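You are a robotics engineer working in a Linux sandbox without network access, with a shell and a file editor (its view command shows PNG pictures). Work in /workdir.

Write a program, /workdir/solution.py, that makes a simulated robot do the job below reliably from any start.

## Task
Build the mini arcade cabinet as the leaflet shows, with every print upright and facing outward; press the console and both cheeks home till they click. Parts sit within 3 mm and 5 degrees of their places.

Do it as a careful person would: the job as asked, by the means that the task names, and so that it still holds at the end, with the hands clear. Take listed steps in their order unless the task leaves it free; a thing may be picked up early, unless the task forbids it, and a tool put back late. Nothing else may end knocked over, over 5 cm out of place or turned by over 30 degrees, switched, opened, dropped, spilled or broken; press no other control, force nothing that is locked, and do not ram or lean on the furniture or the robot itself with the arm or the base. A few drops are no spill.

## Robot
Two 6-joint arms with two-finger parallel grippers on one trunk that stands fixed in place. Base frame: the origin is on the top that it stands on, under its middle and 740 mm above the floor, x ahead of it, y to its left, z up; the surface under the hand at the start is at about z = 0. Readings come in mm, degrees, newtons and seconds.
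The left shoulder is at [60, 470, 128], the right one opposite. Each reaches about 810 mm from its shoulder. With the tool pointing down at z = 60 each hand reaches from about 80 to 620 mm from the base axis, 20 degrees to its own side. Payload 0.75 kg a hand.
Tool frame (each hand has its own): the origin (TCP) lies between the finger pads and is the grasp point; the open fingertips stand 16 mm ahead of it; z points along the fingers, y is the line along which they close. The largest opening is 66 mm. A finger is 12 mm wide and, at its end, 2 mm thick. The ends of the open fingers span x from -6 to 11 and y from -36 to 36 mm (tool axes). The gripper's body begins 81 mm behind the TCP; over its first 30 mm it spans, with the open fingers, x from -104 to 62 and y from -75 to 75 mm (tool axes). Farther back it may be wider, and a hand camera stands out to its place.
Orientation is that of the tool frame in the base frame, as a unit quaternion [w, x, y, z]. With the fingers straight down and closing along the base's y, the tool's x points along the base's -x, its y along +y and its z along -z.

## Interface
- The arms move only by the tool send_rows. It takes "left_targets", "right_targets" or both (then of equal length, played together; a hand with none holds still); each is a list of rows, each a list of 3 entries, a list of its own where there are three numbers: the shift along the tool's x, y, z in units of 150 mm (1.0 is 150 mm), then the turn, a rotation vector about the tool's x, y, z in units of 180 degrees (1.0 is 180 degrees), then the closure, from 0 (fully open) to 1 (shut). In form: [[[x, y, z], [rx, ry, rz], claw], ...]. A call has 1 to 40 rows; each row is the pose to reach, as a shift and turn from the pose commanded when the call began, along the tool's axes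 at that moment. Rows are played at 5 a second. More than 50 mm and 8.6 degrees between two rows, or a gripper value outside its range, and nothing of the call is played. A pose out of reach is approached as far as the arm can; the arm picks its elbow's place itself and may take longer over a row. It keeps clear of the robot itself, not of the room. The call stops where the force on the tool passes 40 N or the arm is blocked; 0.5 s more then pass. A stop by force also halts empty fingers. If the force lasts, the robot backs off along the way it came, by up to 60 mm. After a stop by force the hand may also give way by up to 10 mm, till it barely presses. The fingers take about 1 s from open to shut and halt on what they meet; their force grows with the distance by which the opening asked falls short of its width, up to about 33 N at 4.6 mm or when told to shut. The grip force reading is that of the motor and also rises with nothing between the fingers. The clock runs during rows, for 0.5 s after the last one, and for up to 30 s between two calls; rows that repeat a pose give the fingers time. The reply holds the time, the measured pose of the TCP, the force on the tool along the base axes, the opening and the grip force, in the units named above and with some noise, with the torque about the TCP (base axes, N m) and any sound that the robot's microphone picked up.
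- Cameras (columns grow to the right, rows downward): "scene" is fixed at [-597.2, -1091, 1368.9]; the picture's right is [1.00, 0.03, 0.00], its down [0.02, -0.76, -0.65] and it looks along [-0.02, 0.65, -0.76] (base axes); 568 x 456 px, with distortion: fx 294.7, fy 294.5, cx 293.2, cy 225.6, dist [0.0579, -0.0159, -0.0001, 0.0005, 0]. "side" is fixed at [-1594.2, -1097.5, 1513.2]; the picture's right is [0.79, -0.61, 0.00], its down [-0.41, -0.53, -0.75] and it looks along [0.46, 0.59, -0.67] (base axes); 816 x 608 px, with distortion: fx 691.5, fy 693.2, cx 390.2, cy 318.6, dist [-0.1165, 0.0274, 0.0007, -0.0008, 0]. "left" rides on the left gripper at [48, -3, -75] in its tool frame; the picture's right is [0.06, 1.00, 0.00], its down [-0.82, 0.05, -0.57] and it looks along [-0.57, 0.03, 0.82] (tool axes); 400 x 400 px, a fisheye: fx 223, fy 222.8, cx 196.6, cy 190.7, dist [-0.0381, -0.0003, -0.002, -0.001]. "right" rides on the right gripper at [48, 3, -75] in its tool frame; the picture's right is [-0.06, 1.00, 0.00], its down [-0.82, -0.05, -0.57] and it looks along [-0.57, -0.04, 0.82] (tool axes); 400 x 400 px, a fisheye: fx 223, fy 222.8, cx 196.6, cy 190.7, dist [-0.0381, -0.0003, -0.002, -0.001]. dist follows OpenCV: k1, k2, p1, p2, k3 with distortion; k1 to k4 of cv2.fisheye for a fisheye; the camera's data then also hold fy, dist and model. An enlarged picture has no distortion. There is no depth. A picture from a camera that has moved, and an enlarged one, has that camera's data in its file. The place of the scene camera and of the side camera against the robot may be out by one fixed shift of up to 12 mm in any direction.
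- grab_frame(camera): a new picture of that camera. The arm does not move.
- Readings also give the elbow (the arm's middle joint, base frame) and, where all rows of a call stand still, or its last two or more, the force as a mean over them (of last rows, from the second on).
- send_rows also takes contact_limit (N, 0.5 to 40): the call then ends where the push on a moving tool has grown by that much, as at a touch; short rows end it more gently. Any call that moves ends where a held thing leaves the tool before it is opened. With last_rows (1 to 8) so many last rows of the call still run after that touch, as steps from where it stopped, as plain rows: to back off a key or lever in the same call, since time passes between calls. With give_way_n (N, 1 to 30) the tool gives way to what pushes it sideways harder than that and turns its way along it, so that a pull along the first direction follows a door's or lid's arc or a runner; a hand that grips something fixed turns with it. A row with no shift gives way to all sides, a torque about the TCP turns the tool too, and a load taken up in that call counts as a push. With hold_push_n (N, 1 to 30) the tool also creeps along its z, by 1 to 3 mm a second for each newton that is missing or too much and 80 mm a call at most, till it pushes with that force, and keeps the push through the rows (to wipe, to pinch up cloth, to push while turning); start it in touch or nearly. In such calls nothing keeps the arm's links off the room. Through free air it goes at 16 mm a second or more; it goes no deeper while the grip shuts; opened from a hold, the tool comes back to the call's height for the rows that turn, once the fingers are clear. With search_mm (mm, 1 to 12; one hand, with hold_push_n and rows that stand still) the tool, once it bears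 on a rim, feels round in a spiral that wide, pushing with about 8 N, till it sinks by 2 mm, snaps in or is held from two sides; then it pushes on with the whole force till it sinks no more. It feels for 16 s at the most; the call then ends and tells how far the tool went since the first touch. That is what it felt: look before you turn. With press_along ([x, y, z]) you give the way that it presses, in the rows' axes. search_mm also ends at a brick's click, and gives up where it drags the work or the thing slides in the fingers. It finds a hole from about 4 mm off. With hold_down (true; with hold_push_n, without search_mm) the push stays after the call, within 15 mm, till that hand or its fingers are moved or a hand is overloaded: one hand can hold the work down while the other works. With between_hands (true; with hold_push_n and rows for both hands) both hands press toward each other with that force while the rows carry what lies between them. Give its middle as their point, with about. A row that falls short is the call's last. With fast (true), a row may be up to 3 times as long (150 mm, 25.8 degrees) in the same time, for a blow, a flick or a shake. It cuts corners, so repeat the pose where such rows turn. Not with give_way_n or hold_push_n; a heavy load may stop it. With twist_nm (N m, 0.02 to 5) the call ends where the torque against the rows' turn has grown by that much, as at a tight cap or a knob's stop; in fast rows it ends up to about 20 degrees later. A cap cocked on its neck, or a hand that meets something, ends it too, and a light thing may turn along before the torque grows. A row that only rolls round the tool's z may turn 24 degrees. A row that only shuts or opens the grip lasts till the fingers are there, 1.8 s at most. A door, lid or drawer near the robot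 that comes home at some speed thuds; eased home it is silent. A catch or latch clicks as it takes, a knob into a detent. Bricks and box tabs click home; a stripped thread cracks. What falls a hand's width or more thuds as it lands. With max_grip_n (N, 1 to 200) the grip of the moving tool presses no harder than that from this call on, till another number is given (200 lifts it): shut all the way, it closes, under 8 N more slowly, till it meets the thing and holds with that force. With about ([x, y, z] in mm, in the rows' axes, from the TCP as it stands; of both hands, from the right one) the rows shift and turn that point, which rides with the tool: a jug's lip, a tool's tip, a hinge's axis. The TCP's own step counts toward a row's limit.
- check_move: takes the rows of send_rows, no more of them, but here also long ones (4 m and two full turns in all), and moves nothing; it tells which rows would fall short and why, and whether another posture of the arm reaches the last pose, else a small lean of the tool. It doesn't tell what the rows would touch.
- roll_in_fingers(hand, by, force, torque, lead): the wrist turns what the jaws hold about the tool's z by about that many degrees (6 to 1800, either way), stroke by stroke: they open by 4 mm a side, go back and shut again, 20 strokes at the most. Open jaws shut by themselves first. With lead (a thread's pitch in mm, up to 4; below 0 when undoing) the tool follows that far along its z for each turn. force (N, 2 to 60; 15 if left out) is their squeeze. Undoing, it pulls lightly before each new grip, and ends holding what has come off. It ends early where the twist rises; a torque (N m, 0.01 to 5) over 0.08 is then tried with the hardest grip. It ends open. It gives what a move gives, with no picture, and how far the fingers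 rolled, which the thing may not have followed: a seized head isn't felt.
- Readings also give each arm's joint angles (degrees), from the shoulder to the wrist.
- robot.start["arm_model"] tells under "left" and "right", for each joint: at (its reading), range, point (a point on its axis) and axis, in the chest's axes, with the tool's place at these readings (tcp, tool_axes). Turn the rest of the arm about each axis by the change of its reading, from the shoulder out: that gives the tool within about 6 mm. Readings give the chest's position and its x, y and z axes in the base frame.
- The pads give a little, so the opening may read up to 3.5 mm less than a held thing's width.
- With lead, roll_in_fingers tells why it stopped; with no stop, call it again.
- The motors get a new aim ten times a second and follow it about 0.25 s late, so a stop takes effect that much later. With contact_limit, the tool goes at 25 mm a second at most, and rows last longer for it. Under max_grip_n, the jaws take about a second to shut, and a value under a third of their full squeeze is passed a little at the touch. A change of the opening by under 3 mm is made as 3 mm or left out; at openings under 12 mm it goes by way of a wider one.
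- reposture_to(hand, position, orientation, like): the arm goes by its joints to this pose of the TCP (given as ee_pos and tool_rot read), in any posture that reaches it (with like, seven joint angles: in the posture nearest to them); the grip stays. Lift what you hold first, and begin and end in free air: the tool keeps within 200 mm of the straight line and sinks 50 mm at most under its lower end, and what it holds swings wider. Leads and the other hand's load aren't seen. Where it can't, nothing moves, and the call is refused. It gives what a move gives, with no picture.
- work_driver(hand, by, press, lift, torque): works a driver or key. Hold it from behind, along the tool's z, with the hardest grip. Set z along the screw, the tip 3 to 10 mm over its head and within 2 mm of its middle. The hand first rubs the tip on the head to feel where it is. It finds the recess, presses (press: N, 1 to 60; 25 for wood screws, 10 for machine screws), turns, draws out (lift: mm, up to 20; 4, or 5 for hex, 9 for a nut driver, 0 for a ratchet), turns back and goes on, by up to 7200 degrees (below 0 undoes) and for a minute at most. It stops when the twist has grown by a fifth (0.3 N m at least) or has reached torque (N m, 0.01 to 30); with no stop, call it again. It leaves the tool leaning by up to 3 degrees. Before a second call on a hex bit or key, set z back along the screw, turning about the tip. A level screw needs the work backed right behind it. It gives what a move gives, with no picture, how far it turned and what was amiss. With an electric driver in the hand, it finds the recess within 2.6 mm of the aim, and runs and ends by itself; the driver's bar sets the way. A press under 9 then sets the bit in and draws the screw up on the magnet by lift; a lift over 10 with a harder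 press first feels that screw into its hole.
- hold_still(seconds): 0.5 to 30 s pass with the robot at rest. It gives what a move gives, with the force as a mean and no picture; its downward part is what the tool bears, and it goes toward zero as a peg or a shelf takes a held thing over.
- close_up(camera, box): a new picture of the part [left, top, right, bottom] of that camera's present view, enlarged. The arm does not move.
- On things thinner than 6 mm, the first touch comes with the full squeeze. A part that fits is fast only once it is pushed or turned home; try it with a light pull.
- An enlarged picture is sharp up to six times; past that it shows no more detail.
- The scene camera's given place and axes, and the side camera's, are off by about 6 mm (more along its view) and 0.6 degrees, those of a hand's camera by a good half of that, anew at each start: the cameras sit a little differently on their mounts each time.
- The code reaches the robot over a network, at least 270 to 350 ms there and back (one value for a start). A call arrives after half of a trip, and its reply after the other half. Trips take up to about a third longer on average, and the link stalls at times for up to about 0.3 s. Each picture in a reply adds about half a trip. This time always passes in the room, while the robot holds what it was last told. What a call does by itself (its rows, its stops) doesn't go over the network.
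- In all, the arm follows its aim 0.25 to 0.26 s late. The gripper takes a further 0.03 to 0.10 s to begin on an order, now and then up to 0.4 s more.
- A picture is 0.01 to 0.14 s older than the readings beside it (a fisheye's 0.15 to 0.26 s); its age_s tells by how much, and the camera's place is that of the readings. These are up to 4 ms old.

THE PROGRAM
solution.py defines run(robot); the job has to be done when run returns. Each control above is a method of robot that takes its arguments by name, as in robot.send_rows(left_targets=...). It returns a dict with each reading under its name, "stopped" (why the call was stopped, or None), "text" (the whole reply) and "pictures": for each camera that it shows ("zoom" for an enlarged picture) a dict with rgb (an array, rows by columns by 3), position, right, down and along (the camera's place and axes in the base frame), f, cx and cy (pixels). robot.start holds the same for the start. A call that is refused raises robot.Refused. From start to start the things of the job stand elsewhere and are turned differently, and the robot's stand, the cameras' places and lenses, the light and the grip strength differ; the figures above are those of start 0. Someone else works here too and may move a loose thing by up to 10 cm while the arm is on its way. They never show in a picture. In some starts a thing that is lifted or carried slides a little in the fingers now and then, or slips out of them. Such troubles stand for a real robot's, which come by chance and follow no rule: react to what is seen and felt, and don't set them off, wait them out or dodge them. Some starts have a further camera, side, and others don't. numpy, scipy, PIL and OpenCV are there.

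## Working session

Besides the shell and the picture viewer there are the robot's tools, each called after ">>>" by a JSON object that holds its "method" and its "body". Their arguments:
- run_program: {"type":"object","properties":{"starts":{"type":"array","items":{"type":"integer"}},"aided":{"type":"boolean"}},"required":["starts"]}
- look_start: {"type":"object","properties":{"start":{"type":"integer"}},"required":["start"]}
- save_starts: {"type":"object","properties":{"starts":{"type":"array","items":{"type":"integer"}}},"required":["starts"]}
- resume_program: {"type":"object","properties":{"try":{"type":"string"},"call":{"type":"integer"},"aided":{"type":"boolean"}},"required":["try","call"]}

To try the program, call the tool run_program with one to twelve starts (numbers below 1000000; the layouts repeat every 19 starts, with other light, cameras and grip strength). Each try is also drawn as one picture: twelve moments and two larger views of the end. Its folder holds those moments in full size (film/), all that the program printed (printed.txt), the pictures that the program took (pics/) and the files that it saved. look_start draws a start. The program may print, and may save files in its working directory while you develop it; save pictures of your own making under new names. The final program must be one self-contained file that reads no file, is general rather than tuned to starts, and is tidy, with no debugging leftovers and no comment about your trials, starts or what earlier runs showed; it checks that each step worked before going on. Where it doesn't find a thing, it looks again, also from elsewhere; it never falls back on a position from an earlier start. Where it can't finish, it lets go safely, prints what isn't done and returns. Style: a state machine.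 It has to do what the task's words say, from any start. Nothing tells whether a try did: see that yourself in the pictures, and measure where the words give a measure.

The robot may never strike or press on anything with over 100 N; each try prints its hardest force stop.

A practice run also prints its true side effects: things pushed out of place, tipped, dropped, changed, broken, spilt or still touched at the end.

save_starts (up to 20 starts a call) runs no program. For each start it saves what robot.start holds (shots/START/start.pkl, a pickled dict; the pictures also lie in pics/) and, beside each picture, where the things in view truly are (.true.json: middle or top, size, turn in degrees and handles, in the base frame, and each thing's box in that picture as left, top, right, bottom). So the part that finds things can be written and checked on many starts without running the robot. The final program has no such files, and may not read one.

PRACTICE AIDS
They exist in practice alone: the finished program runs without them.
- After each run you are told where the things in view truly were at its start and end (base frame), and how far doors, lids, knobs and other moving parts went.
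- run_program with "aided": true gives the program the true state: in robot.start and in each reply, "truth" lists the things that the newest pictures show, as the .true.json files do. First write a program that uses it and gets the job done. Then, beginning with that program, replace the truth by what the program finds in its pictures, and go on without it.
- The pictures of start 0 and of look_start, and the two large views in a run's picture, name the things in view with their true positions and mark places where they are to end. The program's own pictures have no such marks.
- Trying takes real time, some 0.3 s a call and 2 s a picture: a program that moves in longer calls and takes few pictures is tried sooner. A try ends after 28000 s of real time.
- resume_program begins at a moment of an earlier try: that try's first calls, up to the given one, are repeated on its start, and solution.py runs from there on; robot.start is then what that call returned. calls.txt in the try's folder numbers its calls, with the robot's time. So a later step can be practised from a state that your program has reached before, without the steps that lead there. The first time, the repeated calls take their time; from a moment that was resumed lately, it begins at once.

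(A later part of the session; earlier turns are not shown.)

View /workdir/v/b88.png

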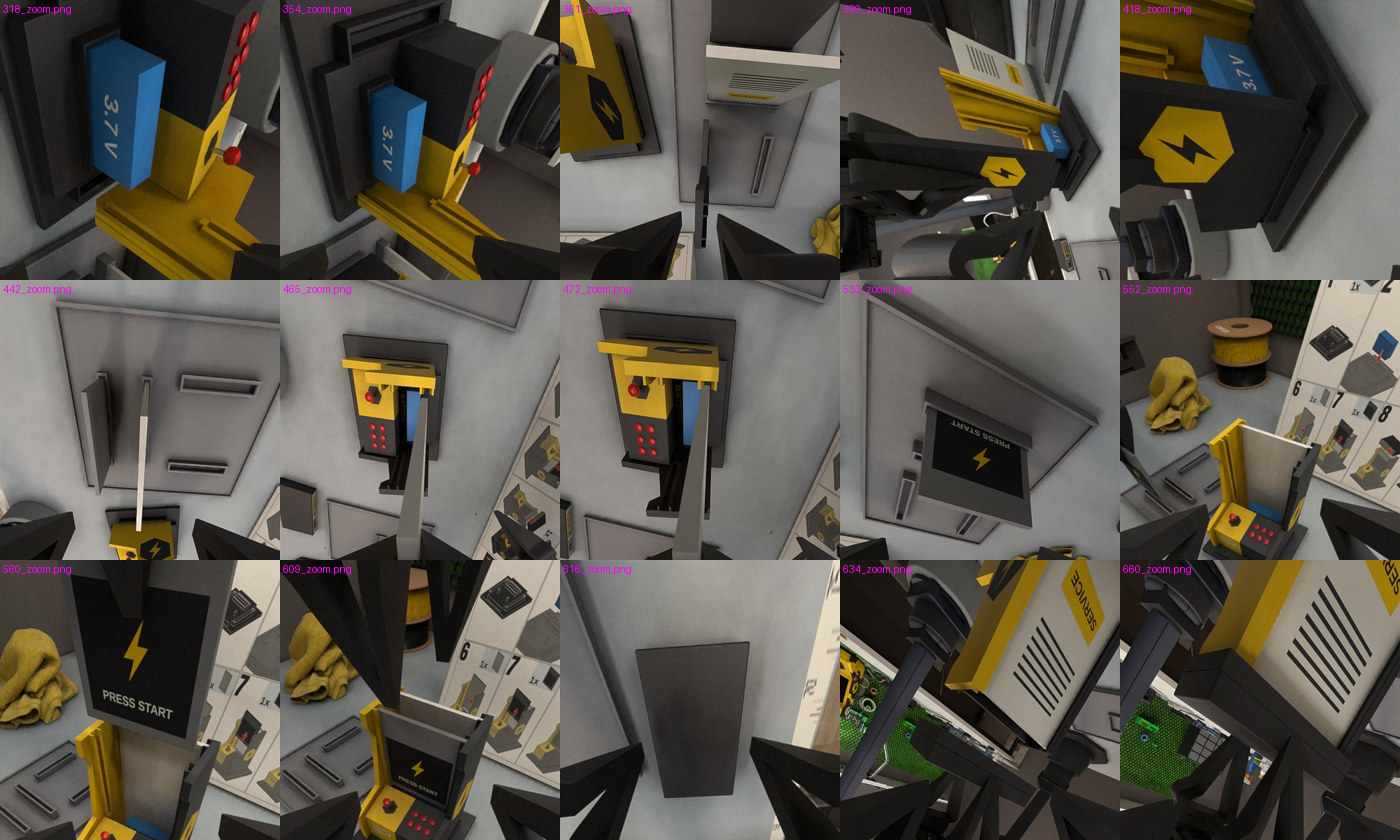

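View /workdir/v/b84.png

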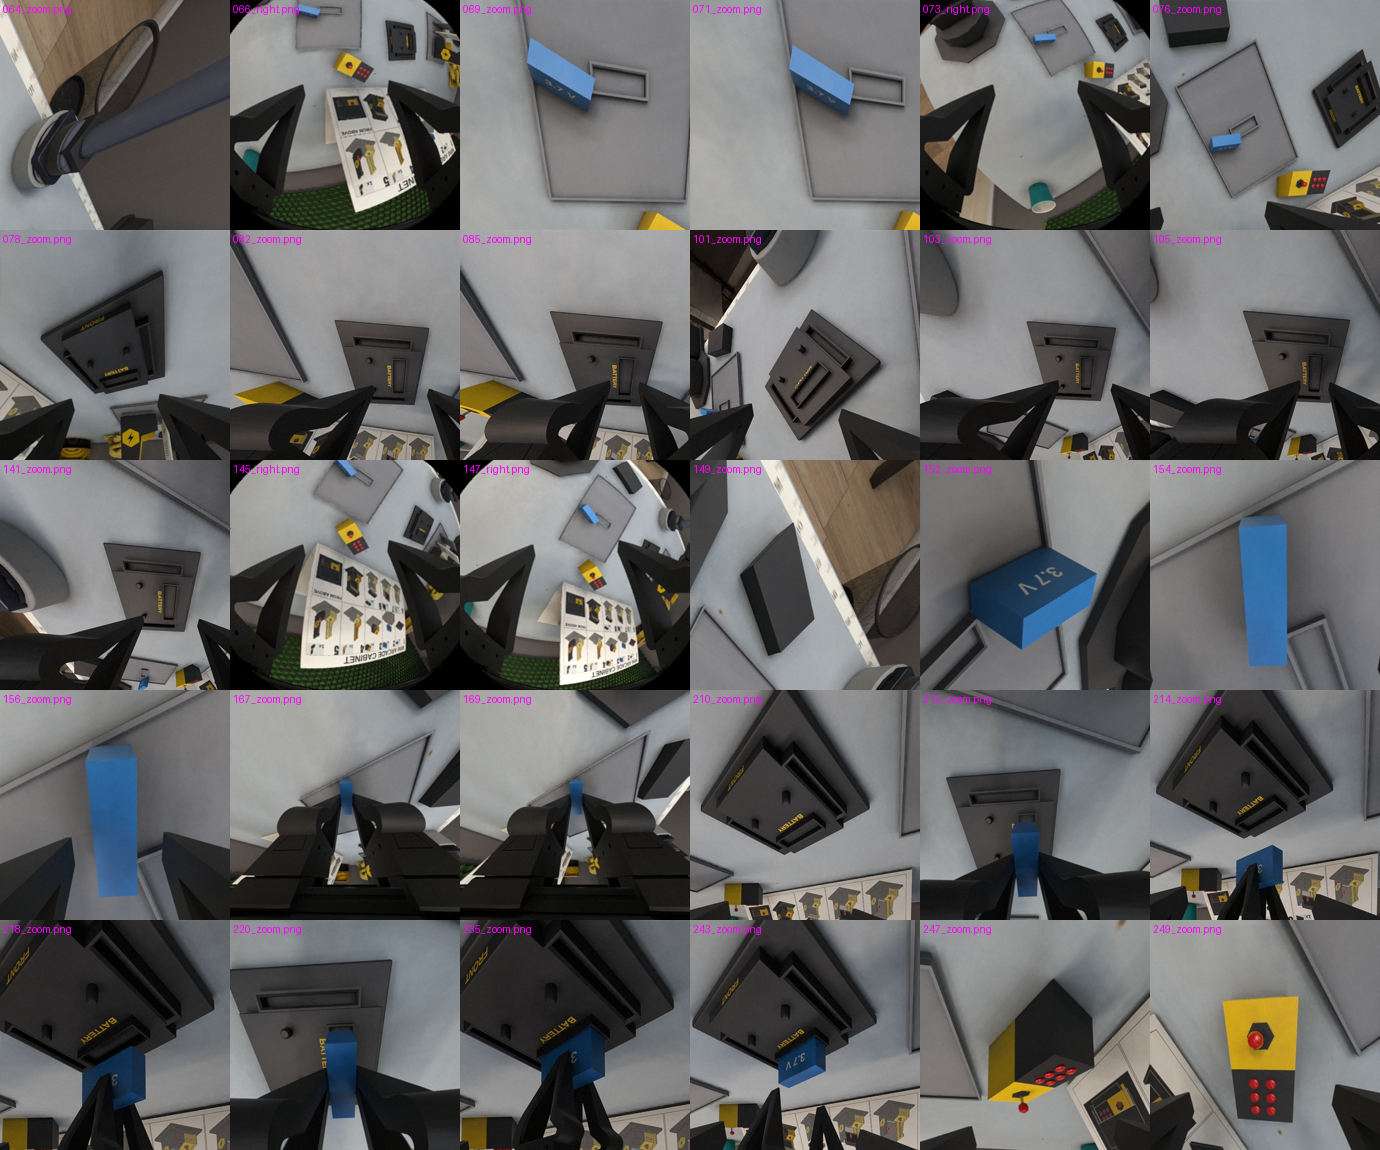

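```bash
cd /workdir && python - <<'EOF'
import numpy as np
names="battery service screen roof console yellow black".split()
want=np.array([(0,24),(0,40),(0,9),(0,20),(0,-20),(-43,-2),(43,-2)])
n=np.nan
D={82:[(194,5,-76),(217,11,-76),(232,14,-76),(202,7,-76),(213,9,-76),(174,0,-76),(181,46,-76),(202,-37,-76)],
83:[(194,2,-76),(217,8,104),(233,11,-76),(203,4,-75),(213,7,-75),(175,-3,-76),(181,43,-76),(203,-41,-75)],
84:[(195,19,-75),(218,26,105),(233,30,-75),(203,22,-75),(214,24,-75),(175,14,-75),(182,60,-75),(203,-23,-75)],
85:[(194,4,-76),(217,10,-76),(233,13,-76),(203,6,-76),(213,8,-76),(174,-1,-76),(182,45,-76),(202,-38,-76)],
86:[(189,-3,-76),(212,3,105),(228,8,-76),(198,0,-76),(209,2,-75),(170,-8,-76),(177,38,-76),(198,-45,-76)],
87:[(195,14,-75),(219,20,-75),(234,25,-75),(204,16,-74),(215,19,-74),(176,8,-75),(182,54,-74),(205,-28,-75)],
88:[(196,5,-76),(n,n,n),(234,14,-77),(205,7,-76),(215,9,-76),(176,0,-77),(184,46,-77),(204,-38,-76)],
89:[(185,2,-77),(209,7,103),(224,11,-77),(194,4,-77),(204,6,-77),(166,-3,-77),(173,43,-77),(193,-41,-77)],
90:[(192,15,-75),(215,21,105),(231,26,-75),(201,17,-75),(211,19,-75),(173,9,-75),(179,56,-75),(201,-27,-75)],
91:[(178,59,-76),(201,65,104),(217,68,-76),(187,61,-76),(197,63,-76),(158,54,-76),(166,100,-77),(186,17,-76)],
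92:[(196,-3,-76),(219,3,104),(234,7,-76),(205,-1,-76),(215,1,-76),(176,-8,-76),(183,38,-76),(204,-45,-76)],
93:[(199,6,-75),(222,13,-75),(238,16,-74),(208,8,-74),(218,10,-75),(180,0,-75),(186,47,-75),(209,-36,-75)]}
for s,v in D.items():
    v=np.array(v,float); a=np.radians(v[0,2]); R=np.array([[np.cos(a),-np.sin(a)],[np.sin(a),np.cos(a)]])
    d=np.linalg.norm((v[1:,:2]-v[0,:2])@R-want,axis=1); t=v[1:,2]-v[0,2]; t[0]=(t[0]+90)%180-90
    print(s,'worst',names[np.nanargmax(d)],round(np.nanmax(d),1),'mm',np.nanmax(abs(t)),'deg')
rack=[(-2,4),(-2,2),(-4,7),(-2,6),(-3,6),(-3,7),(-3,6),(-3,7),(-2,5),(-4,7),(-1,4),(-5,10)]
print('rack',np.linalg.norm(rack,axis=1).round())
EOF
md5sum solution.py runs/021_start93/solution.py
```

```text
82 worst service 1.1 mm 0.0 deg
83 worst black 1.0 mm 1.0 deg
84 worst black 1.2 mm 0.0 deg
85 worst roof 0.9 mm 0.0 deg
86 worst service 1.3 mm 1.0 deg
87 worst yellow 1.0 mm 1.0 deg
88 worst service 1.1 mm 1.0 deg
89 worst battery 0.7 mm 0.0 deg
90 worst roof 1.2 mm 0.0 deg
91 worst roof 0.9 mm 1.0 deg
92 worst roof 0.9 mm 0.0 deg
93 worst roof 1.2 mm 1.0 deg
rack [ 4.  3.  8.  6.  7.  8.  7.  8.  5.  8.  4. 11.]
9099c0a25c7f3f304b22d9f908375b8f  solution.py
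9099c0a25c7f3f304b22d9f908375b8f  runs/021_start93/solution.py
```

View /workdir/runs/021_start88/film.png

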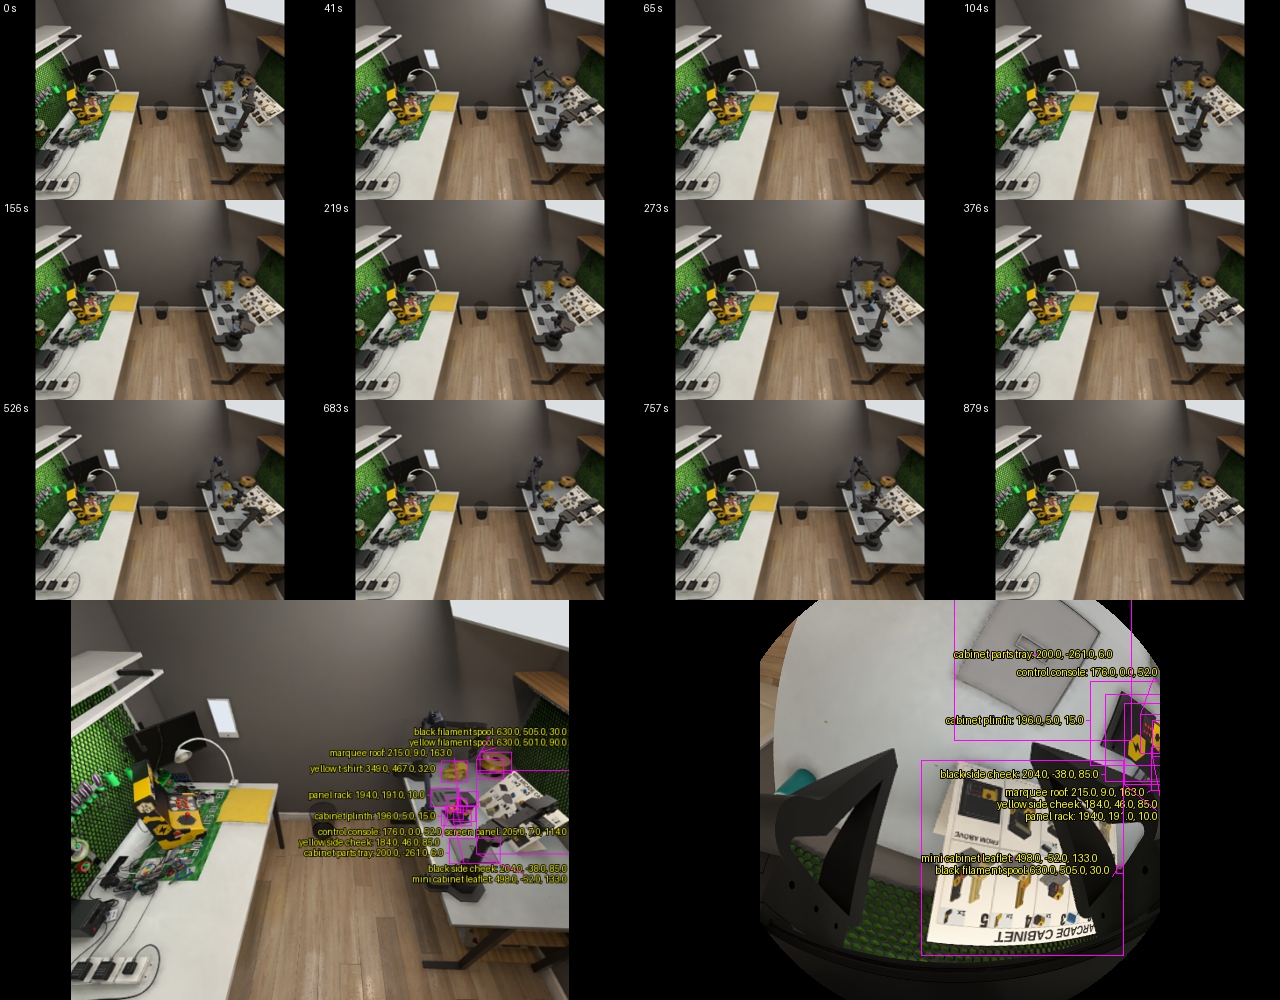

